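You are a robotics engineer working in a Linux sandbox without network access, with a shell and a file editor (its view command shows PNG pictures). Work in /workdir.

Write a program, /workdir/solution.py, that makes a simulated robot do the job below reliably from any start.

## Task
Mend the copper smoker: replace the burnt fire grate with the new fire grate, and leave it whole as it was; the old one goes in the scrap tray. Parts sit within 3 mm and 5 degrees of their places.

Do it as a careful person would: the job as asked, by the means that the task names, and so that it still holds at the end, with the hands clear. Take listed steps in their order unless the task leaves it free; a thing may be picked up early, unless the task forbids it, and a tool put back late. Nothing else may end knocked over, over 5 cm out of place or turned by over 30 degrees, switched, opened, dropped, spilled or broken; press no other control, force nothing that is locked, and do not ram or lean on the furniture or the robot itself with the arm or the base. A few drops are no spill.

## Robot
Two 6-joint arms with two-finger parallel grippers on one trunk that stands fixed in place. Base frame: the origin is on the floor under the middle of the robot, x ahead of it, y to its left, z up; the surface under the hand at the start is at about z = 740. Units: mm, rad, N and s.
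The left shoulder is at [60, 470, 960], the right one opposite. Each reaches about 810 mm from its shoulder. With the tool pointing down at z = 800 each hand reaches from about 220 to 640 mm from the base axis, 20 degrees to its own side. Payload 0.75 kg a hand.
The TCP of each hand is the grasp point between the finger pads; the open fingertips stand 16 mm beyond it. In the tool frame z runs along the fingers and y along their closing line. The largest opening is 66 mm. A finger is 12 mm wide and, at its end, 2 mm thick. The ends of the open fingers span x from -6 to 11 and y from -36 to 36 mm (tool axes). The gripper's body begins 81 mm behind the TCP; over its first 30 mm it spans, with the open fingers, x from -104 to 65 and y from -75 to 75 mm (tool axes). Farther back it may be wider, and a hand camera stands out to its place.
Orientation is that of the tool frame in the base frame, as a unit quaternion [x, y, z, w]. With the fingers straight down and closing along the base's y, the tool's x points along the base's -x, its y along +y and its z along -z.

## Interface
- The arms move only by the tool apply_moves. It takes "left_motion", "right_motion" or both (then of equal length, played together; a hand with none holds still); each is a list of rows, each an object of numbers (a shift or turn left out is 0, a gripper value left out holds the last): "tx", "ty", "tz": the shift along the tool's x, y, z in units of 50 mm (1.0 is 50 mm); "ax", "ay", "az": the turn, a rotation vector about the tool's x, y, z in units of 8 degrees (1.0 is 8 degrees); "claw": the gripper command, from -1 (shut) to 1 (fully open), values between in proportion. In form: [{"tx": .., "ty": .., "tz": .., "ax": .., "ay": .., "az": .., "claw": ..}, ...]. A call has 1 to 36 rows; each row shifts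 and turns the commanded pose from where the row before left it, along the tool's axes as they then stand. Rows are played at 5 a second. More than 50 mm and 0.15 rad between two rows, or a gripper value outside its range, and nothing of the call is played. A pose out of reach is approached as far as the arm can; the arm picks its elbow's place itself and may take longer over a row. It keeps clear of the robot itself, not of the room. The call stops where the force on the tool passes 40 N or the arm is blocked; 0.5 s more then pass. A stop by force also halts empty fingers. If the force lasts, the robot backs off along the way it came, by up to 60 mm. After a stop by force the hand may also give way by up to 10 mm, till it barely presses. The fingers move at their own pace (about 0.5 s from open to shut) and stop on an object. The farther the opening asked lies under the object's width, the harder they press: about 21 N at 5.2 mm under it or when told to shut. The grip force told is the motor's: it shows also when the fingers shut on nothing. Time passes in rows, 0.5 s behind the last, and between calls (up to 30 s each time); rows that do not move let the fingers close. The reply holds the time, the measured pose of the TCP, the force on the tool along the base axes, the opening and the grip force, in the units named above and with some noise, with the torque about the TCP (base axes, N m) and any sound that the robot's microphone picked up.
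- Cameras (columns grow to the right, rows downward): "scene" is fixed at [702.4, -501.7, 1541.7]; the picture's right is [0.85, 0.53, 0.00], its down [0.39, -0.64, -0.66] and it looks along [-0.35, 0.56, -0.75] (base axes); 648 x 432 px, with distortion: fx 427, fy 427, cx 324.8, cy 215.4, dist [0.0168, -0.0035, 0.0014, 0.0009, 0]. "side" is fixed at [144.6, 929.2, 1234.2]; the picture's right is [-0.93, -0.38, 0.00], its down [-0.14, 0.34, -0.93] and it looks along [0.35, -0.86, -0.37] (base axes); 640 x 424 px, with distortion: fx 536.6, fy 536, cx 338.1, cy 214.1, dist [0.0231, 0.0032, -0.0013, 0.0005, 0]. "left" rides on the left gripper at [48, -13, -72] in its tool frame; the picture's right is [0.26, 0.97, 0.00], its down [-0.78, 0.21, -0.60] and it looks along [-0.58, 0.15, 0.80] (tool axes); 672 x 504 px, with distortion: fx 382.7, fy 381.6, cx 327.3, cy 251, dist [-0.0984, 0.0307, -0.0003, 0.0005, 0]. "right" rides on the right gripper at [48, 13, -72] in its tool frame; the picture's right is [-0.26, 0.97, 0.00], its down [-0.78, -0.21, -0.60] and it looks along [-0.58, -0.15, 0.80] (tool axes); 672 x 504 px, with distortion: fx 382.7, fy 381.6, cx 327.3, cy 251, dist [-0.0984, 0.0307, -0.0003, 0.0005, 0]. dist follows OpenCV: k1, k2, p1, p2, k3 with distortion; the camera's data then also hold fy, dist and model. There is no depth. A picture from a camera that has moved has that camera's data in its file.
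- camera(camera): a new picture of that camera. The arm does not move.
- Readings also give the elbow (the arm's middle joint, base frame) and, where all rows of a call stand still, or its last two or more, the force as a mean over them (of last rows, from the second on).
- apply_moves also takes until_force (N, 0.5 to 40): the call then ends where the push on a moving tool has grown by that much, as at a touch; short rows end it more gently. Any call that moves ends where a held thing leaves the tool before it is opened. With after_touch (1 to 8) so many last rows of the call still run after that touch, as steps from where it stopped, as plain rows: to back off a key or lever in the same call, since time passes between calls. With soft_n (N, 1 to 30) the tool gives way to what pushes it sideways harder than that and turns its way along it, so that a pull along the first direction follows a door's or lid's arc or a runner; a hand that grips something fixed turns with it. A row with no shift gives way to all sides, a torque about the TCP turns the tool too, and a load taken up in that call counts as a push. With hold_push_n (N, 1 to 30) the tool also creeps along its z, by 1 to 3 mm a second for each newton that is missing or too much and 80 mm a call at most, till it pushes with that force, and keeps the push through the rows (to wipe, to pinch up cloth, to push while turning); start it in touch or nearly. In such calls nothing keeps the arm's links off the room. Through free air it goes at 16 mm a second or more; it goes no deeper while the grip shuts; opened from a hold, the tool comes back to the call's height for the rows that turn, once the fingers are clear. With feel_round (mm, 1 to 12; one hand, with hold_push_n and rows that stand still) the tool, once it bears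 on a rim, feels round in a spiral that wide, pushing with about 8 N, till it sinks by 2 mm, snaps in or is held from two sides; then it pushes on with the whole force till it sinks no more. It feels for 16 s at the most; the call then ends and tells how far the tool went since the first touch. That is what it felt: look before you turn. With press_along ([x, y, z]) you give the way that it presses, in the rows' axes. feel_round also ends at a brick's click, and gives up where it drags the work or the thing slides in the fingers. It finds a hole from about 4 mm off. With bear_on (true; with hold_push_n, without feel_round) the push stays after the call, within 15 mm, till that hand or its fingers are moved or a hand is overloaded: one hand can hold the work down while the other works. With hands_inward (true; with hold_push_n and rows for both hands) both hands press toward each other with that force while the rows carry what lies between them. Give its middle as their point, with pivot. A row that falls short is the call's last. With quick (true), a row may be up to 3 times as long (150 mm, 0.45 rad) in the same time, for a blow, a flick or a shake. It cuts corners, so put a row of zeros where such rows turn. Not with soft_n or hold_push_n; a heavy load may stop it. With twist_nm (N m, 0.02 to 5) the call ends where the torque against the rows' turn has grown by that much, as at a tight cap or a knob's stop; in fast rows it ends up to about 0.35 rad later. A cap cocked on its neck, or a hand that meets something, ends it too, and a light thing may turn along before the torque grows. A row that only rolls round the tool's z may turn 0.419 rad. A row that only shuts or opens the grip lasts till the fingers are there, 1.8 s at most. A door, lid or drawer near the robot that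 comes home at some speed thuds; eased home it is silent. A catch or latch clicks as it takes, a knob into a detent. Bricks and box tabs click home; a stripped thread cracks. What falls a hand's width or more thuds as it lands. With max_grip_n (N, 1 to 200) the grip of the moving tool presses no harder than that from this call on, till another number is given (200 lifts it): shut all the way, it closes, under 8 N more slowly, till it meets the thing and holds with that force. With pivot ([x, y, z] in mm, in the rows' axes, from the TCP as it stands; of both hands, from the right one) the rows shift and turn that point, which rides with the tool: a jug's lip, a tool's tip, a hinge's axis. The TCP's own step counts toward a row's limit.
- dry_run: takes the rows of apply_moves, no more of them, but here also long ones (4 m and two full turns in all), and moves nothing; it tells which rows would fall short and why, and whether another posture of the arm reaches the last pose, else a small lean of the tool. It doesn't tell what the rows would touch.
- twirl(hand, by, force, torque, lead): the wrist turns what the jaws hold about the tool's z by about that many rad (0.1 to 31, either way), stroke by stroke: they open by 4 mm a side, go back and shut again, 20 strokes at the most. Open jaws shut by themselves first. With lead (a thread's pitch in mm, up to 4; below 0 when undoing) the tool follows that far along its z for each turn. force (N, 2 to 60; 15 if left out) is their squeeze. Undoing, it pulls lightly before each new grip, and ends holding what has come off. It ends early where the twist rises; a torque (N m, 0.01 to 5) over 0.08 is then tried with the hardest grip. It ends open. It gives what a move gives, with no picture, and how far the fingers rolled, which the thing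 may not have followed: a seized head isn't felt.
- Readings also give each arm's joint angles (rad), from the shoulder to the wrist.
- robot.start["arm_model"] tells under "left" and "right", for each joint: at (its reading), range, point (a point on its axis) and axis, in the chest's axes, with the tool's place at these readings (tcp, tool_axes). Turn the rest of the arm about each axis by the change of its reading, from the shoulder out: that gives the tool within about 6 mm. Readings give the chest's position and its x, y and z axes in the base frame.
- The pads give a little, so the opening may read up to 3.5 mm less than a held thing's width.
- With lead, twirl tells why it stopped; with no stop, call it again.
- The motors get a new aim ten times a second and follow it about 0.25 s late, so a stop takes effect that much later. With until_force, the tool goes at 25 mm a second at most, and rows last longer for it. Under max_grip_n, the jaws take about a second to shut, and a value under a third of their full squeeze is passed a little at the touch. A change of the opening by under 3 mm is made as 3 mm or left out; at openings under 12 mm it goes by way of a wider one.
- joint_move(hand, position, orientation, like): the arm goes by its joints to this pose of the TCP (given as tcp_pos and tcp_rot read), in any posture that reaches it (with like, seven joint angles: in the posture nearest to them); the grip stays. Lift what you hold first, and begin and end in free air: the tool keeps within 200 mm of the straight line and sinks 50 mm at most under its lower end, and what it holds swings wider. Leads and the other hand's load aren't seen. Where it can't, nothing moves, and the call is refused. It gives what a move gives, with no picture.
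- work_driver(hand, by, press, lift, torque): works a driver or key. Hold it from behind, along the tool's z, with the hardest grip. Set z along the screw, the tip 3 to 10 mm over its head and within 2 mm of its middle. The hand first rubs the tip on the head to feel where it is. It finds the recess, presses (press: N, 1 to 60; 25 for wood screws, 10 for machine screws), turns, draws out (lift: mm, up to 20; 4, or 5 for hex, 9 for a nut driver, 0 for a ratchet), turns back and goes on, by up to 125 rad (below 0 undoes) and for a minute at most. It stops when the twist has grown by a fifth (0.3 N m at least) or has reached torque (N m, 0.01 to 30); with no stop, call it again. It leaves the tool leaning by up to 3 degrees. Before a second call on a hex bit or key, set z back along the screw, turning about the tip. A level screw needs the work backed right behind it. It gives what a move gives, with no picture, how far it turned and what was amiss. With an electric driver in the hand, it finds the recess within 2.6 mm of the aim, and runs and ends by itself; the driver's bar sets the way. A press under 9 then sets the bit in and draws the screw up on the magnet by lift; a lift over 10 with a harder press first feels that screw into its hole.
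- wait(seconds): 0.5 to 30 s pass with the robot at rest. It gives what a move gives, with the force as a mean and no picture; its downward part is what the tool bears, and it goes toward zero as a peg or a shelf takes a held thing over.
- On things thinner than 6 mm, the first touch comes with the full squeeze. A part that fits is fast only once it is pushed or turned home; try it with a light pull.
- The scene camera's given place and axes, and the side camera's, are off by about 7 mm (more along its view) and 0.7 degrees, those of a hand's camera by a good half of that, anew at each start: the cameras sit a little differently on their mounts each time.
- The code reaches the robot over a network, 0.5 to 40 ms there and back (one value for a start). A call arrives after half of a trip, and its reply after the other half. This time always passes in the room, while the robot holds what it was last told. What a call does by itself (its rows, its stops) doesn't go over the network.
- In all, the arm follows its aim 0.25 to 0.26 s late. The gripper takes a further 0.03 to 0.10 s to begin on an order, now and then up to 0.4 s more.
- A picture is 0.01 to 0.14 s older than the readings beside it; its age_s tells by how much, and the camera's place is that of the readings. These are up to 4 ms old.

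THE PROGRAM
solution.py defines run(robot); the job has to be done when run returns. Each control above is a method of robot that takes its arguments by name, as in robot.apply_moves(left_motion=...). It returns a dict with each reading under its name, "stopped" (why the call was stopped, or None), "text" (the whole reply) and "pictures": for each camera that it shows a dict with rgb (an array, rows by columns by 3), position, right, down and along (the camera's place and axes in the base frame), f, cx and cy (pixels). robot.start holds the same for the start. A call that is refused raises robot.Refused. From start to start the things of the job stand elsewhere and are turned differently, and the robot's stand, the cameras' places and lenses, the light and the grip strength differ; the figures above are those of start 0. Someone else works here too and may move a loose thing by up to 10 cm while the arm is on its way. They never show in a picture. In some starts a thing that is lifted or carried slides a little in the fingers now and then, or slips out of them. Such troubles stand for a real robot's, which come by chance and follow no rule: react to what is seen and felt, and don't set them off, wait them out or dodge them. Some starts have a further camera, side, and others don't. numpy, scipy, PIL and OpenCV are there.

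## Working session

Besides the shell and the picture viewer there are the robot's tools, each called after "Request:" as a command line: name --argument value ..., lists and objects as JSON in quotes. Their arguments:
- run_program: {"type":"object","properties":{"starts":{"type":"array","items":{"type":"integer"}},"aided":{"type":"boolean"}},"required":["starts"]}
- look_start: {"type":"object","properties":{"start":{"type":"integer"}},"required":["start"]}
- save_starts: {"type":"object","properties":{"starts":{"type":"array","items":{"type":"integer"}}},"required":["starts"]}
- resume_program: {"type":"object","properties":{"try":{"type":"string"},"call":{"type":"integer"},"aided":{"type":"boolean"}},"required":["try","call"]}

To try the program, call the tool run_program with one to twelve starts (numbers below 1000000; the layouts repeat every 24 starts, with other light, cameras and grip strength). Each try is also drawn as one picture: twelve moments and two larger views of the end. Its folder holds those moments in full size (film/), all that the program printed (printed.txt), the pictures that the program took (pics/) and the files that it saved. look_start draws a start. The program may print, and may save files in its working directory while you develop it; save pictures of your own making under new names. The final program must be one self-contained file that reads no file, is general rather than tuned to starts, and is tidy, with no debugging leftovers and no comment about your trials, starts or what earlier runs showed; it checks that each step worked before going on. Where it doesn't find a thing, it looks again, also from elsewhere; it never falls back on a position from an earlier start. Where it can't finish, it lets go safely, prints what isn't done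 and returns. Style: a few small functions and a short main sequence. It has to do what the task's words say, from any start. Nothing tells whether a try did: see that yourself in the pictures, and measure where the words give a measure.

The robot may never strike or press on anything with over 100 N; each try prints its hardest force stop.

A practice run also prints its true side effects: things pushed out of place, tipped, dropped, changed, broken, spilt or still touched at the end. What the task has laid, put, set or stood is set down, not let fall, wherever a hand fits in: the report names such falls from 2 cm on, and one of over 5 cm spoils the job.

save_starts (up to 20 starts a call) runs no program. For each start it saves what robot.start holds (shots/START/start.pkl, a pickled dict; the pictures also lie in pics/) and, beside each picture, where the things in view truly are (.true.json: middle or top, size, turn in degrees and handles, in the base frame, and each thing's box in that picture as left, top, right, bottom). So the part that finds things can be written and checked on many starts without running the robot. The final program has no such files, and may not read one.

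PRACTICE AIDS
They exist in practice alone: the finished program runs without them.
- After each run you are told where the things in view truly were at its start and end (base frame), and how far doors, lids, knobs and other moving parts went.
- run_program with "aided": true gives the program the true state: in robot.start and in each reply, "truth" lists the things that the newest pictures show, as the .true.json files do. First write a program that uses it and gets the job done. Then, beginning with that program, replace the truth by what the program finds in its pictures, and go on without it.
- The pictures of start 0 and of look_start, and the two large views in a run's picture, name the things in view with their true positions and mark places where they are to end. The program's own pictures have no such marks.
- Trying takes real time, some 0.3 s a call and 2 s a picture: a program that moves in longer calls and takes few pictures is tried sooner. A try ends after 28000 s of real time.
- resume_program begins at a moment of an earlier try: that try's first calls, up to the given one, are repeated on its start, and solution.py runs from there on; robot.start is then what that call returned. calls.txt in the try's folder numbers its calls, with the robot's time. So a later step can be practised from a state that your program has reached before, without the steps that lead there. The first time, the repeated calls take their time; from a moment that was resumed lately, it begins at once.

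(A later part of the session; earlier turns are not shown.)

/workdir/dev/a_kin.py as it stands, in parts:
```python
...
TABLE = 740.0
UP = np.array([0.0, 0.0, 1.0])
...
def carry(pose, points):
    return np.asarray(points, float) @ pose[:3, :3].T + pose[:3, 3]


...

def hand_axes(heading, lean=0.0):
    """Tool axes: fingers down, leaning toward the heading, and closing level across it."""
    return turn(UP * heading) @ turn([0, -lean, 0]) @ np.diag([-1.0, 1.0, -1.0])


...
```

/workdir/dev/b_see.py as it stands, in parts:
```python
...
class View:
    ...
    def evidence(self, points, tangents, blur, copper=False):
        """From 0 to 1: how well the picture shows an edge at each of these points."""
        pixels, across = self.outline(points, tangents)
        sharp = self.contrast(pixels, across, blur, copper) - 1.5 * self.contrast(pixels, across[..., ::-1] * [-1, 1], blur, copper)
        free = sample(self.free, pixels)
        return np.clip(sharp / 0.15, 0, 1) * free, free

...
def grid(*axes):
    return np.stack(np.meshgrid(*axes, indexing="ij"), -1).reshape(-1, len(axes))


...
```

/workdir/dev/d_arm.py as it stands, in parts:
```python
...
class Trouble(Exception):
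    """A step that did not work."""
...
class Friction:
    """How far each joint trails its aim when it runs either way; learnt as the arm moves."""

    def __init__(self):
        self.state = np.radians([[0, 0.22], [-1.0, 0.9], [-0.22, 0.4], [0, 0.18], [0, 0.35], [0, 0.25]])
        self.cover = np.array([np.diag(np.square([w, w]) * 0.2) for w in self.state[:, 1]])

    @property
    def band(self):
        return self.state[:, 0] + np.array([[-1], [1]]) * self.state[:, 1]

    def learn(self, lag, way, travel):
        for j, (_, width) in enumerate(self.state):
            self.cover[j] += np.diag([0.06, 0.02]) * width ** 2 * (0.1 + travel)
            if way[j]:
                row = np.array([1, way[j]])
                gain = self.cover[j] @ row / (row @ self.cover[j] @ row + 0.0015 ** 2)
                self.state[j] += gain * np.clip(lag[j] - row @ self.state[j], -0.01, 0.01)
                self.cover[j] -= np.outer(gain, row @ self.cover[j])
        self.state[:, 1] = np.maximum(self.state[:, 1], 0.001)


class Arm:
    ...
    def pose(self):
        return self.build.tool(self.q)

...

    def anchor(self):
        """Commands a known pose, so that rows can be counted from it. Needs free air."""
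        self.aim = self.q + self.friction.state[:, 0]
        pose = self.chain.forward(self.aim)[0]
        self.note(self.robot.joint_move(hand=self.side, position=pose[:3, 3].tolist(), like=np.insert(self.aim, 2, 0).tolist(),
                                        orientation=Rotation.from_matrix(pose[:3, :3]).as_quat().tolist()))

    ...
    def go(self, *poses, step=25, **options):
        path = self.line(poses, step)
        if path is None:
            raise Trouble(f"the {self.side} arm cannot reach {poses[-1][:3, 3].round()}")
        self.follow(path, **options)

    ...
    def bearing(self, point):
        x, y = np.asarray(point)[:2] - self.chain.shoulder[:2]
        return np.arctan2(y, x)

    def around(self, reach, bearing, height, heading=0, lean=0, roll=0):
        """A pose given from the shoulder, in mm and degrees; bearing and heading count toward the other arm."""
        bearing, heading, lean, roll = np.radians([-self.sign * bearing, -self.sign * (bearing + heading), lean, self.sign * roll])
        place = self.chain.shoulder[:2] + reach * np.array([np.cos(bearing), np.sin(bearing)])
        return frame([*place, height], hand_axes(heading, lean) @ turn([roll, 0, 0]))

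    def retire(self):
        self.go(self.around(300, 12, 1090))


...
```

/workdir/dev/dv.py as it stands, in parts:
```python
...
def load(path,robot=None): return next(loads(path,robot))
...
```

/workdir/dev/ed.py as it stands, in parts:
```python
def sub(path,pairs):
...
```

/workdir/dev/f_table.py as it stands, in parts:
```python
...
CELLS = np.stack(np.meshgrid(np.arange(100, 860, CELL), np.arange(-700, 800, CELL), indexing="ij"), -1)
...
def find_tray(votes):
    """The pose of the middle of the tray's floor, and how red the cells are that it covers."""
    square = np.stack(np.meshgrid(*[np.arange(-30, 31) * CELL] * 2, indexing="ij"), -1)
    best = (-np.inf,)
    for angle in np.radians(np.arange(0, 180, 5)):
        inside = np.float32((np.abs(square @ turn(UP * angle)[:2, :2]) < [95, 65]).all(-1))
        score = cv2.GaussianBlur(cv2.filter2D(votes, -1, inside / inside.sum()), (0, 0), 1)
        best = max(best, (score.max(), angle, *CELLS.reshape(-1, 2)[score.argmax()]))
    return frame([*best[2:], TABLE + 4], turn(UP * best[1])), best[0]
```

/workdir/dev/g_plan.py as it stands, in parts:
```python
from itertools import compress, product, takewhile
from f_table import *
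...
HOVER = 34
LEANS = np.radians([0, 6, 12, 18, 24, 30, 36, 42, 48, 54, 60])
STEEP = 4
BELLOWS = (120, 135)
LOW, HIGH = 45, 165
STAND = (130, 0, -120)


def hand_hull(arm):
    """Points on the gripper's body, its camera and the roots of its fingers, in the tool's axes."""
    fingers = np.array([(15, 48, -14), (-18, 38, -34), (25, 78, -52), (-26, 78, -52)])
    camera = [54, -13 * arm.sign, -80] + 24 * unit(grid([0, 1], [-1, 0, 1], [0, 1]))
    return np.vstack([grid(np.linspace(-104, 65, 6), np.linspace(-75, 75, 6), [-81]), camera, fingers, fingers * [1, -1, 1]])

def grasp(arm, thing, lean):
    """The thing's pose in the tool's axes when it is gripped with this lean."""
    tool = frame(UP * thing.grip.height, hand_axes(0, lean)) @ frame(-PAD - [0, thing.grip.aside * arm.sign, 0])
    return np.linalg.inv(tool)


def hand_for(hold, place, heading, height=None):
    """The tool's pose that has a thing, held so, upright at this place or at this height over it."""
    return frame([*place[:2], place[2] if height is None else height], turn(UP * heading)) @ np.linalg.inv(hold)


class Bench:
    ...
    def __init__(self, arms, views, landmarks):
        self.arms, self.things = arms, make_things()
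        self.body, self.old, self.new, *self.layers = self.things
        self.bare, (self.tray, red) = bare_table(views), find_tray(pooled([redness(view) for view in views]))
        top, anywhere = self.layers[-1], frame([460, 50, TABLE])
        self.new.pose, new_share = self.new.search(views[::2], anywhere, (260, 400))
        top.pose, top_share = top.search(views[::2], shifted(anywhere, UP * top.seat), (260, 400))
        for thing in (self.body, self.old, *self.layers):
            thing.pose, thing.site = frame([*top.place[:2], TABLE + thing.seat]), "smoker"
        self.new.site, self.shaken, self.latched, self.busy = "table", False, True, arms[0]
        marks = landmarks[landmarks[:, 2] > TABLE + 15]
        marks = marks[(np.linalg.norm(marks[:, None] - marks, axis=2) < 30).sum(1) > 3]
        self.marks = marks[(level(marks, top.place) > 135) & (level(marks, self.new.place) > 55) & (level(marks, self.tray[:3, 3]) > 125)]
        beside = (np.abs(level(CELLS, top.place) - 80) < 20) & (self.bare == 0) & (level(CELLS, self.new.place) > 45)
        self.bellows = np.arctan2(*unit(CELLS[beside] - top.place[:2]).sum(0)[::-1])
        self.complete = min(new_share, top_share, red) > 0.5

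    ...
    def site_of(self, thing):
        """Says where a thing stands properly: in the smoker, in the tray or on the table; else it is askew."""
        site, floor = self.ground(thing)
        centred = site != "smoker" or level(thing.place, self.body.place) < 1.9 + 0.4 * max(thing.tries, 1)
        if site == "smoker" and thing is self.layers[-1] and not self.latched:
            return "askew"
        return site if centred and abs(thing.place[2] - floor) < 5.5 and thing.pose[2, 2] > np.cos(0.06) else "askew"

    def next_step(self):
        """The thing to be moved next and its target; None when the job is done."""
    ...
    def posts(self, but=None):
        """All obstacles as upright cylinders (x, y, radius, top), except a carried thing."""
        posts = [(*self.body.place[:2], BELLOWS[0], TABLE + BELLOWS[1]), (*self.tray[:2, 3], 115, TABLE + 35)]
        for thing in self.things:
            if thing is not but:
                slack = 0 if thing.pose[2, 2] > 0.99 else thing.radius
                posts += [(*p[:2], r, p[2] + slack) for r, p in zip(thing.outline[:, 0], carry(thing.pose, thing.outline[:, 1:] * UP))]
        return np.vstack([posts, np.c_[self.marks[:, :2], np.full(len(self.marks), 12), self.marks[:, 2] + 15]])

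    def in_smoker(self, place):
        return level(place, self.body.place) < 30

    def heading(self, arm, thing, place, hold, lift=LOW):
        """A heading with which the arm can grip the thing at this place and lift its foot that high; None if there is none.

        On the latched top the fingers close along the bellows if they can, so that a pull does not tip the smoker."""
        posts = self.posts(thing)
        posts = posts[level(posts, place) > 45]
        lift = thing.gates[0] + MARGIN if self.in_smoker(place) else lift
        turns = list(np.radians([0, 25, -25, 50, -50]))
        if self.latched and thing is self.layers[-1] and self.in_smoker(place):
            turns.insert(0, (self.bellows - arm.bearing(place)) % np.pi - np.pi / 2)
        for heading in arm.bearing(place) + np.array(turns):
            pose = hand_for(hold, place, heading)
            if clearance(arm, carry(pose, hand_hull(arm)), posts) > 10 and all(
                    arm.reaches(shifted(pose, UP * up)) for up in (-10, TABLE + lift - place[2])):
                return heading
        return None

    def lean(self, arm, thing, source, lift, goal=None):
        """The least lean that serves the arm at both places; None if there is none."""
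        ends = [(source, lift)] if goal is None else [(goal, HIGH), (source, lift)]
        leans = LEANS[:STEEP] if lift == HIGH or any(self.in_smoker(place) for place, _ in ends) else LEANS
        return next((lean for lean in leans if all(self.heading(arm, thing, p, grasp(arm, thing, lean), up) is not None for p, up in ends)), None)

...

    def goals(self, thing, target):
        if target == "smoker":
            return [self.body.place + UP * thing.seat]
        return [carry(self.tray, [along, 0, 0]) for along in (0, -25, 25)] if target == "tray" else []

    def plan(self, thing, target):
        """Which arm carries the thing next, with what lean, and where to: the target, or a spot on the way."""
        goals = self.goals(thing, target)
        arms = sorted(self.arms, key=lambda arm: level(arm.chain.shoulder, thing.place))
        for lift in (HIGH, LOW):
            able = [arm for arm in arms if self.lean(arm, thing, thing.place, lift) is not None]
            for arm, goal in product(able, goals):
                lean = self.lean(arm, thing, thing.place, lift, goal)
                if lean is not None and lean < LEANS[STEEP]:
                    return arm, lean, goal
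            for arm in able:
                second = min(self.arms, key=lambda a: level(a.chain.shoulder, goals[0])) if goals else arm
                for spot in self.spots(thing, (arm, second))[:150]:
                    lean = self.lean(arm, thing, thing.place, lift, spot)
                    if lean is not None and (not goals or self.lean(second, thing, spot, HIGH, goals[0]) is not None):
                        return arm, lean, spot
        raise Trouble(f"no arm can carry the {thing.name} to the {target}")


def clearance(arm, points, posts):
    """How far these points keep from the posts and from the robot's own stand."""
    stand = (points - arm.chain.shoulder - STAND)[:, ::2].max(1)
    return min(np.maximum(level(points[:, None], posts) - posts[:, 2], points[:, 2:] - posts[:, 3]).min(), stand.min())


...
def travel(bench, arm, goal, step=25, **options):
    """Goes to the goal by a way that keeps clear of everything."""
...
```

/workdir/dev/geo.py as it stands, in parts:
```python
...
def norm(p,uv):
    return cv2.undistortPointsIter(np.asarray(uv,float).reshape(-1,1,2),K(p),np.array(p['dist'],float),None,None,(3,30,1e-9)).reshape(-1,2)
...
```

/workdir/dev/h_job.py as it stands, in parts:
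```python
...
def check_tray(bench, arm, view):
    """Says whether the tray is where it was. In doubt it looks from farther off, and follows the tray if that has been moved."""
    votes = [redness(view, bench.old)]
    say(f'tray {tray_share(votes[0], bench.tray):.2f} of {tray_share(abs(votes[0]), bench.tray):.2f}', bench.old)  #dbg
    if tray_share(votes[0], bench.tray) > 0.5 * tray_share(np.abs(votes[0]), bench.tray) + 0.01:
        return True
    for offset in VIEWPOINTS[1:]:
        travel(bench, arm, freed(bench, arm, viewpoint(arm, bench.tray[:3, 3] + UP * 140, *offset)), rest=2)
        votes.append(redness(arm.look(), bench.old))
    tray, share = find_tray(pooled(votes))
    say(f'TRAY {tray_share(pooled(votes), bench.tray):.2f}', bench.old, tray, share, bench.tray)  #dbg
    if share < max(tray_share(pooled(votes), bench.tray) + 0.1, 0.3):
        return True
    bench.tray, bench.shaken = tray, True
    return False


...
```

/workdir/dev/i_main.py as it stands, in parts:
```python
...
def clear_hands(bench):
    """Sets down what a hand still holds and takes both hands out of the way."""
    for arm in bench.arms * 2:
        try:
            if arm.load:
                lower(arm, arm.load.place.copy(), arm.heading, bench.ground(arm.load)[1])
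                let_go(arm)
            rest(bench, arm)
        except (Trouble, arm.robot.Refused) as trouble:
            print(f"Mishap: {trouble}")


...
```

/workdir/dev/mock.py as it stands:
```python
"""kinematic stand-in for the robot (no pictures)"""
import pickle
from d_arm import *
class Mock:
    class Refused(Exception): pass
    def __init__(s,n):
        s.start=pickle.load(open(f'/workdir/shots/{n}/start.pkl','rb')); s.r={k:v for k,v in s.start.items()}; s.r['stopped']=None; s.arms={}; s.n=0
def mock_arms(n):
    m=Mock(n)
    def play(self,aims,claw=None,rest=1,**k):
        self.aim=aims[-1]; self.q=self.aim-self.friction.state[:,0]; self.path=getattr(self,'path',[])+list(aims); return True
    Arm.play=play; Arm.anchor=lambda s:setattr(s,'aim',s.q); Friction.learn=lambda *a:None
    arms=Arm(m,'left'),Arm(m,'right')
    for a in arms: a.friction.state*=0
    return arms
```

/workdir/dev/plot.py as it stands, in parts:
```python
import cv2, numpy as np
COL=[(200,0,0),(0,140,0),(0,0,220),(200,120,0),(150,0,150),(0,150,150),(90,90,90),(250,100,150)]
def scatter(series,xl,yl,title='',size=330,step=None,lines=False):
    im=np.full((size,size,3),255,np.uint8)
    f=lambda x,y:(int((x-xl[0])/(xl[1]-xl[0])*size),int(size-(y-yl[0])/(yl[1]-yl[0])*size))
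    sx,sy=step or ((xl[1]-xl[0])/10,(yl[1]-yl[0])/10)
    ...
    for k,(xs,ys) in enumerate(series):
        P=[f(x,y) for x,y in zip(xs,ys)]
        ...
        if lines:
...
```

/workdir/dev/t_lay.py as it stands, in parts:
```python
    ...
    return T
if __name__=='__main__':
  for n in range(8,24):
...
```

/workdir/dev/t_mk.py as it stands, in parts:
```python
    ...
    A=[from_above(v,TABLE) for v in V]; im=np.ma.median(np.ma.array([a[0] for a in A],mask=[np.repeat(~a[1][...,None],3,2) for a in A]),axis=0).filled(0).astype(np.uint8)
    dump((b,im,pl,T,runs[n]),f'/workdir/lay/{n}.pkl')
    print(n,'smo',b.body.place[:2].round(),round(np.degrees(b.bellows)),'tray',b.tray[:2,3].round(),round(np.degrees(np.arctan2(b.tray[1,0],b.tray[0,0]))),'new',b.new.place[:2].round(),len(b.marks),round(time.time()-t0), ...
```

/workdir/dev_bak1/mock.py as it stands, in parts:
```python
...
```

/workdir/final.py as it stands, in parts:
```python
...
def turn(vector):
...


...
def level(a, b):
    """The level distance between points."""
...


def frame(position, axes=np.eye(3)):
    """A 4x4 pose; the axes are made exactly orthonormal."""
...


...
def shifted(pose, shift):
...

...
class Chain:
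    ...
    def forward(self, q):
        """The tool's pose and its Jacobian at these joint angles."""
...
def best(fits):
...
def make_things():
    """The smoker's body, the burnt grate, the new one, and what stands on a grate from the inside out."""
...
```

```bash
cd /workdir; cat > dev/t_plan.py <<'E'
import sys,time,glob
from g_plan import *
from dv import *
from mock import mock_arms
def bench(n):
    b,im,pl,T,run=load(f'/workdir/lay/{n}.pkl'); b.arms=mock_arms(n); b.busy=b.arms[0]
    th=make_things()
    for x,y in zip(th,b.things): x.pose,x.site=y.pose,y.site
    b.things=th; b.body,b.old,b.new,*b.layers=th
    for a in b.arms: a.retire()
    return b,im
def play(b,im=None,move=True,shake=None):
    px=lambda p:(int((798-p[1])/2),int((858-p[0])/2)); out=''; arms=b.arms
    try:
      for count in range(30):
        step=b.next_step()
        if step is None: return True,out
        if shake and shake(b,count,step[0]): out+='~'
        th,target=step
        arm,lean,goal=b.plan(th,target); out+=f'{th.name[:3]}:{arm.side[0]}{np.degrees(lean):.0f}'
        hold=grasp(arm,th,lean)
        h0,h1=b.heading(arm,th,th.place,hold),b.heading(arm,th,goal,hold)
        if move:
            for a in arms:
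                if a is not arm: travel(b,a,a.around(300,12,1090))
            g=hand_for(hold,th.place,h0); travel(b,arm,shifted(g,UP*HOVER)); arm.go(g)
            arm.load,arm.hold=th,hold
            arm.go(shifted(g,UP*(th.gates[0]-th.seat+15 if th.site=='smoker' else LOW)))
            g=hand_for(hold,goal,h1); arm.path=[]; travel(b,arm,shifted(g,UP*(th.gates[0]-th.seat+15 if b.in_smoker(goal) else LOW)))
            out+=f'^{max((arm.chain.forward(q)[0]@arm.hold)[2,3] for q in arm.path)-740:.0f}'
            arm.go(g); arm.load=None; arm.go(shifted(g,UP*HOVER))
        out+=' '; th.pose=frame(goal)
        if th is b.layers[-1]: b.latched=b.in_smoker(goal)
        th.site=b.site_of(th)
        if im is not None:
            cv2.circle(im,px(goal),int(th.radius/2),(0,255,0) if arm.side=='left' else (0,0,255),1)
            if level(goal,b.body.place)>5: cv2.putText(im,th.name[:3],(px(goal)[0]-12,px(goal)[1]+4),0,.4,(255,0,0))
    except Trouble as e: out+=' TROUBLE '+str(e)
    return False,out
if __name__=='__main__':
  ims=[]
  for n in map(int,sys.argv[2:]):
    b,im=bench(n); t0=time.time()
    im=cv2.resize(im[::-1,::-1,::-1],None,fx=2,fy=2); px=lambda p:(int((798-p[1])/2),int((858-p[0])/2))
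    im[cv2.resize(np.uint8(b.bare[::-1,::-1]==0),None,fx=2,fy=2)>0]//=2
    for q in b.marks: cv2.circle(im,px(q),1,(255,0,255),-1)
    ok,out=play(b,im); cv2.putText(im,str(n),(90,60),0,.8,(0,255,255),2)
    print(n,ok,out,round(time.time()-t0,1),flush=True); ims.append(im[40:360,80:660])
  ims+=[ims[0]*0]*(-len(ims)%3)
  cv2.imwrite(f'/workdir/v/{sys.argv[1]}.png',np.vstack([np.hstack(ims[i:i+3]) for i in range(0,len(ims),3)]))
E
cd dev; (../py t_plan.py m1 $(seq 0 11) > /tmp/o1 2>&1 &  ../py t_plan.py m2 $(seq 12 23) > /tmp/o2 2>&1; wait); cat /tmp/o1 /tmp/o2
```

```text
0 True fun:l0^202 spa:l0^184 fue:l0^174 lin:l0^174 bur:l6^165 bur:r6^154 new:l42^150 new:l0^165 lin:l0^174 fue:l0^174 spa:l0^184 fun:l0^187  3.3
1 True fun:l0^202 spa:l0^184 fue:l0^174 lin:l0^174 bur:l0^165 bur:r0^64 new:l0^165 lin:l0^174 fue:l0^174 spa:l0^184 fun:l0^187  2.2
2 True fun:l0^202 spa:l0^184 fue:l0^174 lin:l0^174 bur:l0^165 bur:r0^154 new:l18^165 lin:l0^174 fue:l0^159 spa:l0^184 fun:l0^187  2.0
3 True fun:l0^202 spa:l0^184 fue:l0^174 lin:l0^174 bur:l0^165 bur:r0^169 new:r0^150 new:l0^165 lin:l0^174 fue:l0^174 spa:l0^184 fun:l0^187  3.0
4 True fun:l0^202 spa:l0^184 fue:l0^174 lin:l0^174 bur:l0^176 bur:r0^64 new:r18^45 new:l12^165 lin:l0^159 fue:l0^174 spa:l0^184 fun:l0^202  3.6
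5 True fun:l0^202 spa:l0^184 fue:l0^174 lin:l0^174 bur:l0^165 bur:r0^154 new:l0^165 lin:l0^174 fue:l0^174 spa:l0^184 fun:l0^202  3.3
6 True fun:l0^202 spa:l0^184 fue:l0^174 lin:l0^174 bur:l6^165 bur:r0^64 new:r12^45 new:l6^165 lin:l0^174 fue:l0^174 spa:l0^184 fun:l0^202  3.7
7 True fun:l0^202 spa:l0^184 fue:l0^174 lin:l0^174 bur:l0^165 bur:r0^64 new:r24^45 new:l0^165 lin:l0^174 fue:l0^174 spa:l0^184 fun:l0^187  3.6
8 True fun:l0^202 spa:l0^184 fue:l0^174 lin:l0^174 bur:l18^165 bur:r0^169 new:r0^45 new:l18^165 lin:l0^174 fue:l0^174 spa:l0^184 fun:l0^202  3.5
9 True fun:l6^202 spa:l0^184 fue:l0^174 lin:l0^174 bur:l0^165 bur:r0^154 new:r0^45 new:l0^165 lin:l0^174 fue:l0^174 spa:l0^184 fun:l6^202  3.4
10 True fun:l12^202 spa:l6^184 fue:l12^174 lin:l6^174 bur:l12^165 bur:r18^169 new:l12^165 lin:l6^159 fue:l12^174 spa:l6^184 fun:l12^202  4.4
11 True fun:l0^202 spa:l0^184 fue:l0^174 lin:l0^174 bur:l0^165 bur:r0^64 new:r12^150 new:l6^165 lin:l0^174 fue:l0^174 spa:l0^184 fun:l0^202  3.3
12 False fun:l0^202 spa:l0^184 fue:l0^174 lin:l0^174  TROUBLE no arm can carry the burnt grate to the tray 1.4
13 True fun:l0^202 spa:l0^184 fue:l0^174 lin:l0^174 bur:l0^165 bur:r0^64 new:l12^165 lin:l0^174 fue:l0^159 spa:l0^184 fun:l0^187  2.9
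14 True fun:l0^202 spa:l0^184 fue:l0^174 lin:l0^174 bur:l0^165 bur:r0^169 new:r0^45 new:l0^165 lin:l0^174 fue:l0^174 spa:l0^184 fun:l0^187  2.9
15 True fun:l6^202 spa:l0^184 fue:l0^174 lin:l0^174 bur:l0^165 bur:r0^154 new:r12^165 new:l0^165 lin:l0^174 fue:l0^159 spa:l0^184 fun:l6^187  4.2
16 True fun:l0^202 spa:l0^184 fue:l0^174 lin:l0^174 bur:l6^165 bur:r6^154 new:r24^120 new:l18^165 lin:l0^174 fue:l0^174 spa:l0^184 fun:l0^187  3.2
17 True fun:l0^202 spa:l0^184 fue:l0^174 lin:l0^174 bur:l12^165 bur:r12^154 new:l0^165 lin:l0^174 fue:l0^174 spa:l0^184 fun:l0^202  2.7
18 True fun:l0^202 spa:l0^184 fue:l0^174 lin:l0^174 bur:l18^165 new:l36^151 new:l0^165 lin:l0^174 fue:l0^174 spa:l0^184 fun:l0^187  3.1
19 True fun:l0^202 spa:l0^184 fue:l0^174 lin:l0^174 bur:l0^165 bur:r0^154 new:l12^165 lin:l0^174 fue:l0^174 spa:l0^184 fun:l0^187  3.9
20 True fun:l0^202 spa:l0^184 fue:l0^174 lin:l0^174 bur:l0^165 bur:r0^64 new:r36^165 new:l0^165 lin:l0^174 fue:l0^174 spa:l0^184 fun:l0^202  3.3
21 True fun:l0^202 spa:l0^184 fue:l0^174 lin:l0^174 bur:l0^165 bur:r6^64 new:l18^165 lin:l0^174 fue:l0^174 spa:l0^184 fun:l0^202  2.4
22 True fun:l0^202 spa:l0^184 fue:l0^174 lin:l0^174 bur:l0^165 bur:r0^154 new:r30^120 new:l6^165 lin:l0^159 fue:l0^159 spa:l0^184 fun:l0^187  4.6
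23 True fun:l6^202 spa:l0^184 fue:l0^174 lin:l0^174 bur:l0^165 bur:r0^154 new:r0^165 new:l6^165 lin:l0^174 fue:l0^159 spa:l0^184 fun:l6^187  3.8
```

View /workdir/v/m2.png

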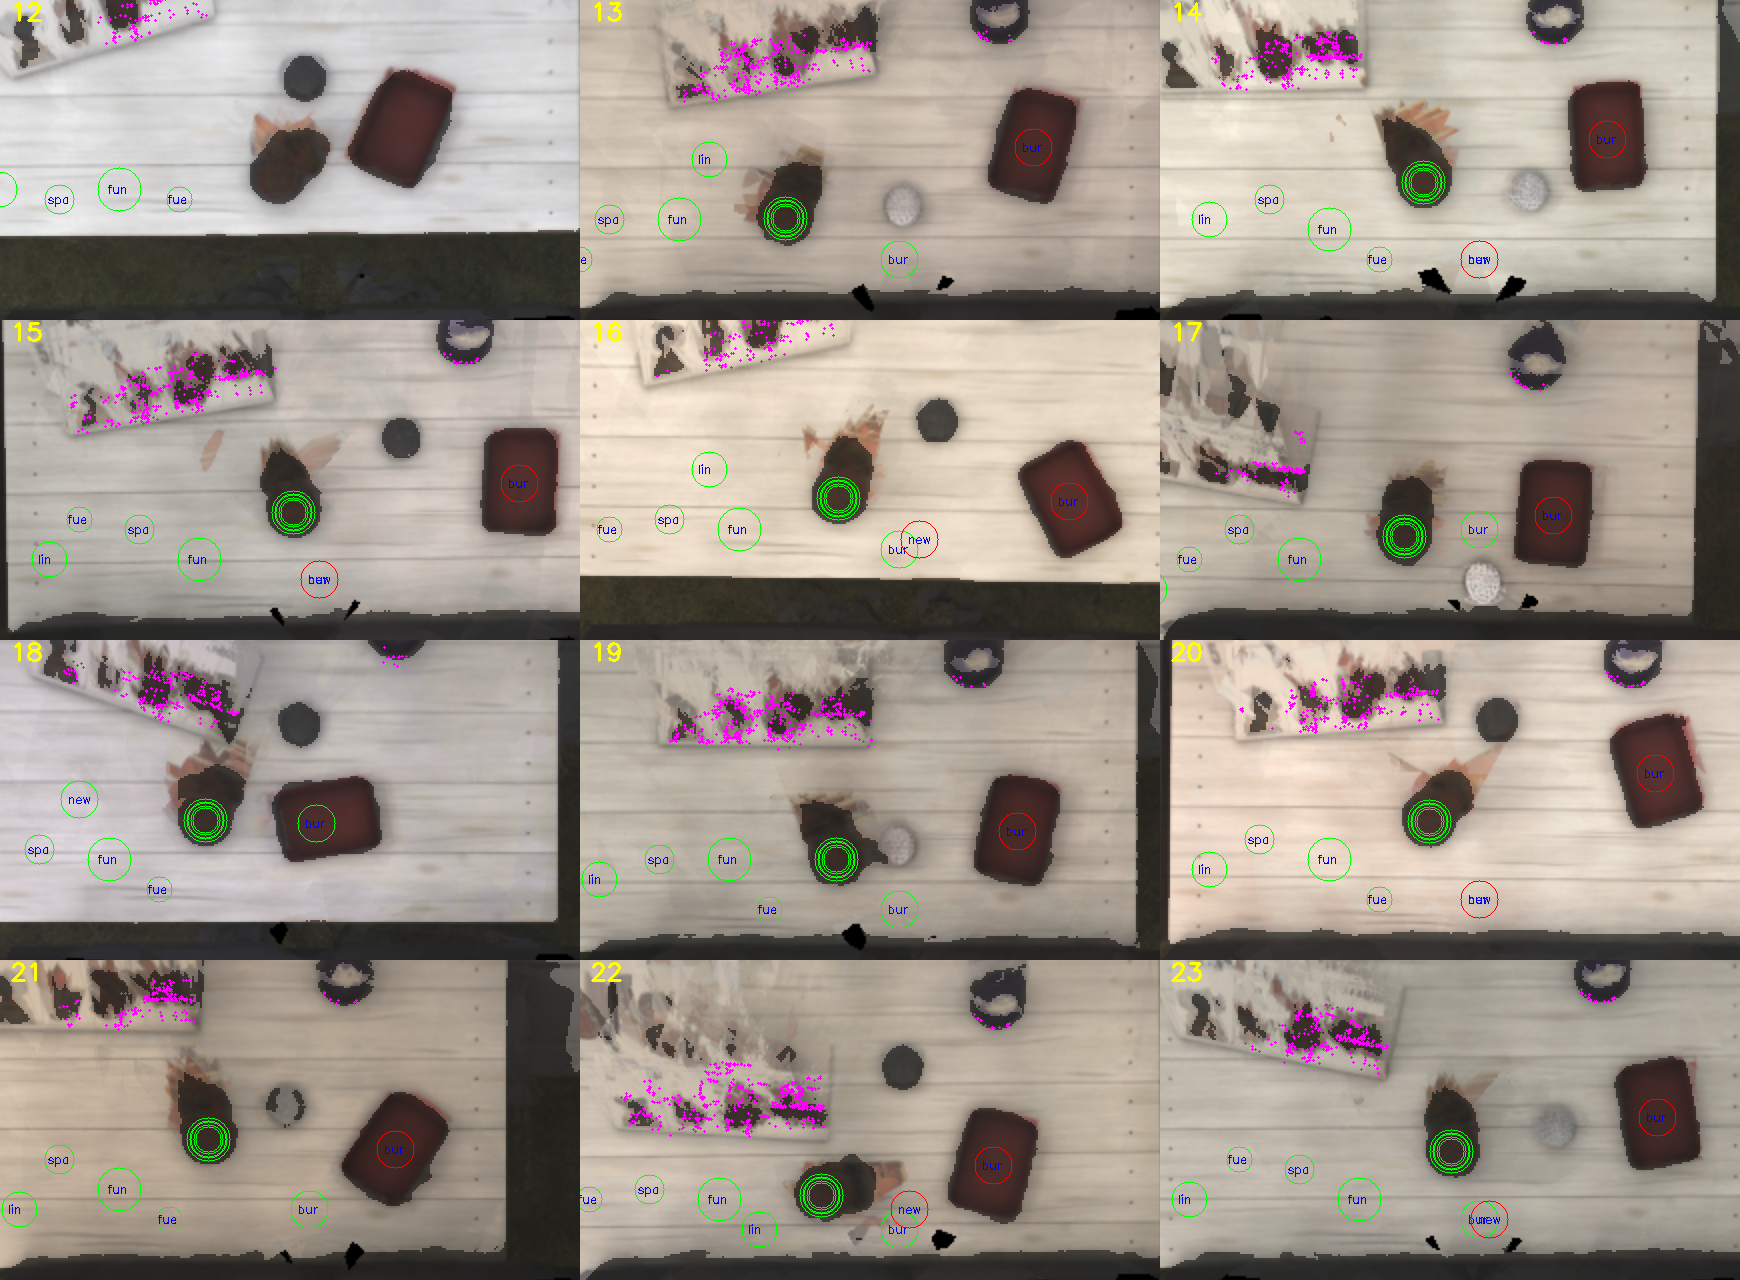

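```bash
cd /workdir; ls runs/038_start62 | tr '\n' ' '; cat runs/038_start62/printed.txt | tail -20; cat dev/ed.py; grep -n "SLIP" runs/*/printed.txt | grep -E "024|029|033|038|018|016"
```

```text
FITS.pkl LOG.pkl calls.txt ck119.pkl ck133.pkl ck149.pkl ck172.pkl ck193.pkl ck218.pkl ck240.pkl ck276.pkl ck319.pkl ck361.pkl ck397.pkl ck426.pkl ck449.pkl ck52.pkl ck78.pkl ck99.pkl film film.png log.txt pics printed.txt solution.py survey2.pkl SLIP liner [406. 113. 892.] 282.6
Mishap: the liner slipped out of the fingers
  !! 143 stopped in row 11 (left hand): the held thing left the tool; the commanded pose is now the measured one {} []
SLIP liner [398. 110. 821.] 306.4
Mishap: the liner slipped out of the fingers
  !! 441 stopped in row 5 (left hand): the held thing left the tool; the commanded pose is now the measured one {} []
SLIP funnel top [326. 298. 856.] 806.5
Mishap: the funnel top slipped out of the fingers
  !! 458 stopped in row 7 (left hand): the held thing left the tool; the commanded pose is now the measured one {} []
SLIP funnel top [309. 310. 789.] 829.8
Mishap: the funnel top slipped out of the fingers
Mishap: the funnel top is not to be seen
Not done: the funnel top is not in place in the smoker.
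def sub(path,pairs):
    s=open(path).read()
    for a,b in pairs:
        if isinstance(a,tuple):
            i=s.index(a[0]); j=s.index(a[1],i) if a[1] else len(s); s=s[:i]+b+s[j:]
        else:
            assert a in s,(path,a); s=s.replace(a,b)
    open(path,'w').write(s)
runs/038_start52/printed.txt:2:SLIP liner [377. 161. 854.] 291.0
runs/038_start62/printed.txt:1:SLIP liner [406. 113. 892.] 282.6
runs/038_start62/printed.txt:4:SLIP liner [398. 110. 821.] 306.4
runs/038_start62/printed.txt:7:SLIP funnel top [326. 298. 856.] 806.5
runs/038_start62/printed.txt:10:SLIP funnel top [309. 310. 789.] 829.8
```

```bash
cd /workdir; cp -r dev dev_bak2; cat > /tmp/e.py <<'E'
from ed import sub
sub('/workdir/dev/g_plan.py',[
('''LEANS = np.radians([0, 6, 12, 18, 24, 30, 36, 42, 48, 54, 60])
STEEP = 4
BELLOWS = (120, 135)
LOW, HIGH = 45, 165
STAND = (130, 0, -120)
''','''BELLOWS = (120, 135)
STAND = (130, 0, -120)
LOW, HIGH = 45, 165
LEANS = np.radians(np.arange(0, 61, 6))

# Ways to carry a thing, the easiest first: how high the arm must be able to lift it where it takes it
# and where it puts it, how many of the leans it may use at the smoker and elsewhere, and in how many moves.
Ease = namedtuple("Ease", "lifts smoker_leans leans moves")
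EASES = [Ease((HIGH, HIGH), 4, 4, 2), Ease((LOW, HIGH), 4, 11, 2), Ease((LOW, LOW), 4, 11, 3), Ease((LOW, LOW), 7, 11, 3)]
'''),
('''        On the latched top the fingers close along the bellows if they can, so that a pull does not tip the smoker."""''',
'''        On the smoker, the top is held along the bellows if it can be, so that a pull does not tip the smoker."""'''),
('if self.latched and thing is self.layers[-1] and self.in_smoker(place):','if thing is self.layers[-1] and self.in_smoker(place):'),
(('    def lean(self','    def goals('),'''    def lean(self, arm, thing, places, ease):
        """The least lean that serves the arm where it takes the thing and where it puts it; None if there is none."""
        for lean in LEANS[:ease.smoker_leans if any(map(self.in_smoker, places)) else ease.leans]:
            if all(self.heading(arm, thing, place, grasp(arm, thing, lean), lift) is not None for place, lift in zip(places, ease.lifts)):
                return lean
        return None

    def spots(self, thing, arms):
        """Bare places where the thing can stand, the handiest for these arms first."""
        cells, room = CELLS[::4, ::4].reshape(-1, 2), self.bare[::4, ::4].ravel()
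        posts = self.posts(thing)
        gaps = level(cells[:, None], posts) - posts[:, 2]
        unmapped = np.r_[level(posts[:2], self.mapped) > 15, np.ones(len(posts) - 2, bool)]
        room = np.minimum(room, gaps[:, unmapped].min(1)) - thing.radius
        elbow_room = np.minimum(np.minimum(room, gaps[:, 0] + 15 - thing.radius), 70)
        away = np.array([level(cells, arm.chain.shoulder) for arm in arms])
        cost = 0.3 * level(cells, thing.place) + 1.6 * np.maximum(away, 330).max(0) - 3 * elbow_room
        fit = np.flatnonzero((room > 15) & (away.min(0) > 250) & (away.max(0) < 720))
        return [np.r_[cells[k], TABLE] for k in fit[np.argsort(cost[fit])]]

'''),
(('    def plan(self','\n\ndef clearance'),'''    def first_move(self, thing, source, goals, ease, moves):
        """The arm, lean and place for the first of so many moves to a goal, or to any spot if there is no goal; else None."""
        arms = sorted(self.arms, key=lambda arm: level(arm.chain.shoulder, source))
        for arm in [arm for arm in arms if self.lean(arm, thing, [source], ease) is not None]:
            if moves == 1:
                places = goals or self.spots(thing, [arm])[:150]
            elif moves == 2:
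                places = self.spots(thing, [arm, min(arms, key=lambda other: level(other.chain.shoulder, goals[0]))])[:150]
            else:
                places = self.spots(thing, [arm])[:3]
            for place in places:
                lean = self.lean(arm, thing, [source, place], ease)
                if lean is not None and (moves == 1 or self.first_move(thing, place, goals, ease, moves - 1)):
                    return arm, lean, place
        return None

    def plan(self, thing, target):
        """Which arm carries the thing next, with what lean, and where to: the target, or a spot on the way."""
        goals = self.goals(thing, target)
        for ease in EASES:
            for moves in range(ease.moves if goals else 1):
                move = self.first_move(thing, thing.place, goals, ease, moves + 1)
                if move:
                    return move
        raise Trouble(f"no arm can carry the {thing.name} to the {target}")
'''),
('self.new.site, self.shaken, self.latched, self.busy = "table", False, True, arms[0]','self.new.site, self.latched, self.busy = "table", True, arms[0]\n        self.mapped = np.array([top.place, self.tray[:3, 3]])'),
('from itertools import compress, product, takewhile','from itertools import compress, takewhile'),
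])
sub('/workdir/dev/h_job.py',[('bench.tray, bench.shaken = tray, True','bench.tray = tray')])
sub('/workdir/dev/t_plan.py',[("b.busy=b.arms[0]\n","b.busy=b.arms[0]; b.mapped=np.array([b.body.place,b.tray[:3,3]])\n")])
E
./py /tmp/e.py; cd dev; (../py t_plan.py m1 $(seq 0 11) > /tmp/o1 2>&1 &  ../py t_plan.py m2 $(seq 12 23) > /tmp/o2 2>&1; wait); cat /tmp/o1 /tmp/o2 | sed -E 's/(spa|fue|lin):l0\^[0-9]+ //g'
```

```text
0 True fun:l0^202 bur:l6^165 bur:r0^64 new:l42^165 new:l0^165 fun:l0^202  4.3
1 True fun:l0^202 bur:l0^165 bur:r0^64 new:l0^165 fun:l0^187  2.5
2 True fun:l0^202 bur:l0^165 bur:r0^64 new:l18^165 fun:l0^187  2.0
3 True fun:l0^202 bur:l0^165 bur:r0^154 new:r0^150 new:l0^165 fun:l0^202  3.4
4 True fun:l0^202 bur:l0^165 bur:r0^64 new:r18^45 new:l18^165 fun:l0^187  3.5
5 True fun:l0^202 bur:l6^165 bur:r0^64 new:l0^165 fun:l0^202  3.1
6 True fun:l0^202 bur:l0^165 bur:r0^64 new:r12^45 new:l0^165 fun:l0^202  3.5
7 True fun:l0^202 bur:l6^165 bur:r6^64 new:r24^45 new:l6^165 fun:l0^202  4.7
8 True fun:l0^202 bur:l12^165 bur:r0^169 new:r0^45 new:l18^165 fun:l0^202  4.3
9 True fun:l6^202 bur:l0^165 bur:r0^154 new:r0^45 new:l0^165 fun:l6^187  3.6
10 True fun:l12^202 spa:l6^184 fue:l12^174 lin:l6^174 bur:l12^165 bur:r18^169 new:l12^165 lin:l6^159 fue:l12^174 spa:l6^184 fun:l12^202  4.7
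11 True fun:l0^202 bur:l0^165 bur:r0^64 new:r12^150 new:l0^165 fun:l0^202  5.1
12 False fun:l0^202 bur:l18^165 bur:r6^154  TROUBLE no arm can carry the new grate to the smoker 3.3
13 True fun:l0^202 bur:l0^165 bur:r0^64 new:l12^165 fun:l0^187  4.1
14 True fun:l0^202 bur:l0^165 bur:r0^169 new:r0^45 new:l0^165 fun:l0^202  4.3
15 True fun:l6^202 bur:l0^165 bur:r0^154 new:r12^165 new:l0^165 fun:l6^187  4.7
16 True fun:l0^202 bur:l12^165 bur:r0^154 new:r24^45 new:r0^45 new:l18^165 fun:l0^187  6.3
17 True fun:l0^202 bur:l12^165 bur:r6^154 new:l0^165 fun:l0^202  2.7
18 True fun:l0^202 bur:l18^165 new:l36^151 new:l0^165 fun:l0^187  4.0
19 True fun:l0^202 bur:l0^165 bur:r0^154 new:l12^165 fun:l0^187  5.3
20 True fun:l0^202 bur:l0^165 bur:r0^64 new:r36^165 new:l0^165 fun:l0^202  5.0
21 True fun:l0^202 bur:l0^165 bur:r0^64 new:l18^165 fun:l0^202  3.4
22 True fun:l0^202 bur:l0^165 bur:r0^154 new:r30^165 new:l0^165 fun:l0^187  7.0
23 True fun:l6^202 bur:l0^165 bur:r0^154 new:r0^165 new:l0^165 fun:l6^202  4.7
```

```bash
cd /workdir; cat > /tmp/a.py <<'E'
from g_plan import *
from dv import *
from plot import scatter
X=[];Y=[];Z=[]
for n in range(24):
    b,im,pl,T,run=load(f'/workdir/lay/{n}.pkl'); s=T['copper smoker']
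    print(n,round(np.degrees(b.bellows)-s['yaw']),end=' | ')
    p=(pl-b.body.place)@turn(UP*np.radians(s['yaw'])); p=p[(np.linalg.norm(p[:,:2],axis=1)<150)&(p[:,2]>8)]
    X+=list(p[:,0]);Y+=list(p[:,1]);Z+=list(p[:,2])
print(s); print([k for k in T])
cv2.imwrite('/workdir/v/m1.png',np.hstack([scatter([(X,Y)],(-150,150),(-150,150),'xy',600,(20,20)),scatter([(X,Z)],(-150,150),(0,300),'xz',600,(20,20))]))
E
./py /tmp/a.py
```

```text
0 1 | 1 20 | 2 -6 | 3 1 | 4 -2 | 5 2 | 6 5 | 7 12 | 8 -2 | 9 2 | 10 -3 | 11 3 | 12 9 | 13 3 | 14 -8 | 15 -3 | 16 -2 | 17 -2 | 18 15 | 19 -25 | 20 2 | 21 -3 | 22 5 | 23 -4 | {'name': 'copper smoker', 'centre': [425.0, 55.0, 807.0], 'size': [169.0, 102.0, 135.0], 'yaw': 5.0, 'tilt': 0, 'foot_top_z': [740.0, 875.0]}
['copper smoker', 'new fire grate', 'smoker funnel top', 'scrap tray', 'smoker leaflet', 'dry lavender tin']
```

View /workdir/v/m1.png

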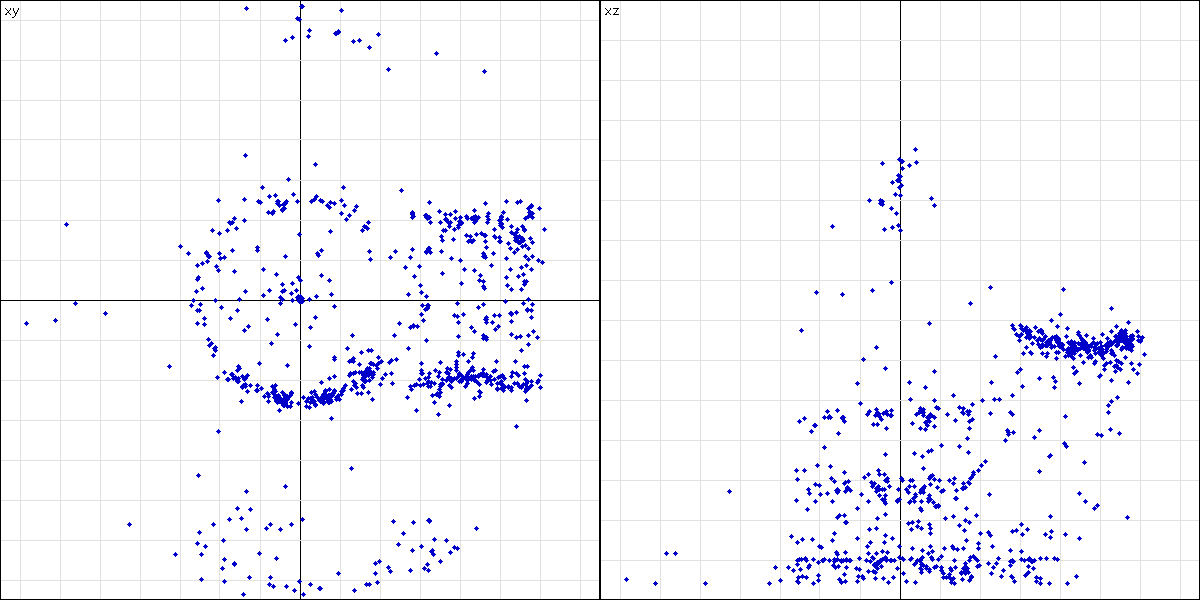

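```bash
cd /workdir; cat > /tmp/a.py <<'E'
from g_plan import *
from dv import *
import sys
def dirn(views,place,lines):
    pts=np.vstack([np.linspace((x,-40,z),(x,40,z),12) for x,z in lines]); angles=np.radians(np.arange(-180,180,2))
    spins=turn(UP*angles[:,None]); P=place+pts@spins.transpose(0,2,1); Tn=spins[:,None,:,1]+0*P
    sc=sum(v.evidence(P,Tn,2.25)[0].sum(1) for v in views)
    k=sc.argmax(); far=np.abs((np.arange(180)-k+90)%180-90)>8
    return np.degrees(angles[k]),sc[k]/sc[far].max()
for n in map(int,sys.argv[1:]):
    b,im,pl,T,run=load(f'/workdir/lay/{n}.pkl'); s=T['copper smoker']; V=load(run+'/survey2.pkl')[0]
    r=[dirn(V[::2],b.body.place,l) for l in ([(56,135),(62,135),(112,131),(118,131)],[(56,135),(118,132)],[(58,135),(72,128),(86,128),(100,128),(116,132)])]
    print(n,' | '.join(f"{a-s['yaw']:.0f} {q:.1f}" for a,q in r))
E
(./py /tmp/a.py $(seq 0 11) > /tmp/o1 2>&1 &  ./py /tmp/a.py $(seq 12 23) > /tmp/o2 2>&1; wait); cat /tmp/o1 /tmp/o2
```

```text
0 2 1.7 | 2 1.7 | 2 1.6
1 1 1.6 | 1 1.7 | 1 1.7
2 0 1.8 | 0 1.7 | -4 1.4
3 0 1.6 | -2 1.6 | 4 1.4
4 0 1.6 | 0 1.8 | 0 1.8
5 -1 1.7 | -1 1.7 | -1 1.5
6 0 1.4 | 0 1.6 | 0 1.5
7 2 1.7 | -2 1.7 | 2 1.7
8 1 1.6 | 1 1.6 | 1 1.7
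9 0 1.8 | 2 1.7 | 2 1.5
10 -3 1.6 | -3 1.9 | 1 1.6
11 -1 1.8 | -1 2.2 | -3 1.6
12 -1 1.5 | -1 1.8 | 3 1.3
13 1 1.6 | 1 1.4 | -1 1.5
14 1 1.7 | 1 2.0 | 1 1.7
15 -1 1.4 | 1 1.5 | 3 1.7
16 -2 1.7 | -2 1.7 | 0 1.8
17 -1 1.8 | -3 1.6 | -1 1.8
18 0 1.6 | 0 1.7 | 0 1.5
19 -1 1.5 | -3 1.4 | 3 1.4
20 -3 1.7 | 1 1.6 | 1 1.8
21 0 1.6 | -2 1.5 | 2 1.6
22 1 1.5 | 1 1.3 | 3 1.2
23 1 1.4 | -1 1.5 | 1 1.6
```

```bash
cd /workdir; cat > /tmp/e.py <<'E'
from ed import sub
sub('/workdir/dev/g_plan.py',[
('BELLOWS = (120, 135)\n',''),
(('        self.mapped = np.array','        marks = landmarks'),''),
(('        beside = (np.abs','        self.complete'),'        self.bellows = find_bellows(views, self.body.place)\n'),
(('        posts = [(*self.body.place[:2], BELLOWS[0]','        for thing in self.things:\n            if thing is not but'),
'''        shift = self.body.place - self.bellows[:3, 3]
        posts = [(*p[:2], 48 + min(0.7 * np.linalg.norm(shift), 50), p[2]) for p in carry(self.bellows, grid([88], [-14, 14], [135])) + shift]
        posts += [(*p[:2], 48, p[2]) for p in carry(self.tray, grid([-63, 0, 63], [-32, 32], [31]))]
'''),
('''        posts = posts[level(posts, place) > 45]
''','''        posts = posts[level(posts, place) > 30]
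'''),
('(self.bellows - arm.bearing(place))','(heading_of(self.bellows) - arm.bearing(place))'),
(('        cells, room = CELLS[::4, ::4]','        away = np.array'),'''        cells, posts = CELLS[::4, ::4].reshape(-1, 2), self.posts(thing)
        room = np.minimum(self.bare[::4, ::4].ravel(), (level(cells[:, None], posts) - posts[:, 2]).min(1)) - thing.radius
        elbow_room = np.minimum(np.minimum(room, level(cells, self.body.place) - 105 - thing.radius), 70)
'''),
])
sub('/workdir/dev/f_table.py',[(('    return frame([*best[2:], TABLE + 4]',None),'''    return frame([*best[2:], TABLE + 4], turn(UP * best[1])), best[0]


def find_bellows(views, foot):
    """The pose at the smoker's foot whose x points to the bellows, from the upper edges of their two boards."""
    edges = np.vstack([grid([x], np.linspace(-40, 40, 12), [z]) for x, z in ((56, 135), (62, 135), (112, 131), (118, 131))])
    spins = turn(UP * np.radians(np.arange(0, 360, 2))[:, None])
    points = foot + edges @ spins.transpose(0, 2, 1)
    return frame(foot, spins[sum(view.evidence(points, spins[:, None, :, 1], 2.25)[0].sum(1) for view in views).argmax()])
''')])
sub('/workdir/dev/a_kin.py',[('def hand_axes(','''def heading_of(pose):
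    return np.arctan2(pose[1, 0], pose[0, 0])


def hand_axes(''')])
sub('/workdir/dev/d_arm.py',[(('    @property\n    def heading(self)','    def anchor'),'')])
sub('/workdir/dev/i_main.py',[('arm.heading,','heading_of(arm.load.pose),')])
sub('/workdir/dev/t_plan.py',[("; b.mapped=np.array([b.body.place,b.tray[:3,3]])\n","; b.bellows=frame(b.body.place,turn(UP*np.radians(T['copper smoker']['yaw'])))\n")])
E
./py /tmp/e.py; grep -n "arm.heading\|\.heading\b" dev/[a-i]_*.py | grep -v "bench.heading\|self.heading(arm"; cd dev; (../py t_plan.py m1 $(seq 0 11) > /tmp/o1 2>&1 &  ../py t_plan.py m2 $(seq 12 23) > /tmp/o2 2>&1; wait); cat /tmp/o1 /tmp/o2 | sed -E 's/(spa|fue|lin):l0\^[0-9]+ //g'
```

```text
0 True fun:l0^202 bur:l6^165 bur:r0^64 new:r60^150 new:l6^165 fun:l0^202  3.7
1 True fun:l0^202 bur:l0^165 bur:r0^64 new:l0^165 fun:l0^187  2.0
2 True fun:l0^202 bur:l0^165 bur:r0^64 new:l18^165 fun:l0^187  2.0
3 True fun:l0^202 bur:l0^165 bur:r0^154 new:r0^45 new:l0^165 fun:l0^202  3.8
4 True fun:l0^202 bur:l0^165 bur:r0^64 new:r18^45 new:l18^165 fun:l0^187  3.8
5 True fun:l0^202 bur:l6^165 bur:r0^64 new:l0^165 fun:l0^202  3.0
6 True fun:l0^202 bur:l0^165 bur:r0^64 new:r12^45 new:l0^165 fun:l0^202  3.3
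7 True fun:l0^202 bur:l6^165 bur:r6^64 new:r24^45 new:l6^165 fun:l0^202  4.4
8 True fun:l0^202 bur:l12^165 bur:r0^169 new:r0^45 new:l18^165 fun:l0^202  4.6
9 True fun:l6^202 bur:l0^165 bur:r0^154 new:r0^45 new:l0^165 fun:l6^202  3.7
10 True fun:l12^202 spa:l6^184 fue:l12^174 lin:l6^174 bur:l12^165 bur:r18^169 new:l12^150 lin:l6^159 fue:l12^174 spa:l6^184 fun:l12^202  5.1
11 True fun:l0^202 bur:l0^165 bur:r0^64 new:r12^45 new:l0^165 fun:l0^202  3.1
12 True fun:l0^202 bur:l18^165 bur:r6^154 new:l42^45 new:l0^165 fun:l0^202  3.9
13 True fun:l0^202 bur:l0^165 bur:r0^64 new:l12^165 fun:l0^187  4.0
14 True fun:l0^202 bur:l0^165 bur:r0^169 new:r0^45 new:l0^165 fun:l0^202  3.7
15 True fun:l6^202 bur:l0^165 bur:r0^64 new:r12^45 new:l0^165 fun:l6^187  5.1
16 True fun:l0^202 bur:l12^165 bur:r0^64 new:r24^45 new:r0^45 new:l18^165 fun:l0^187  4.9
17 True fun:l0^202 bur:l12^165 bur:r6^64 new:l0^165 fun:l0^202  2.4
18 True fun:l0^202 bur:l18^165 new:l36^151 new:l0^165 fun:l0^187  2.9
19 True fun:l0^202 bur:l0^165 bur:r0^64 new:l12^165 fun:l0^187  3.6
20 True fun:l0^202 bur:l0^165 bur:r0^64 new:r36^165 new:l0^165 fun:l0^202  4.0
21 True fun:l0^202 bur:l0^165 bur:r6^64 new:l18^165 fun:l0^202  2.7
22 True fun:l0^202 bur:l0^165 bur:r0^64 new:r30^165 new:l0^165 fun:l0^187  5.0
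23 True fun:l6^202 bur:l0^165 bur:r0^64 new:r0^45 new:l0^165 fun:l6^202  3.8
```

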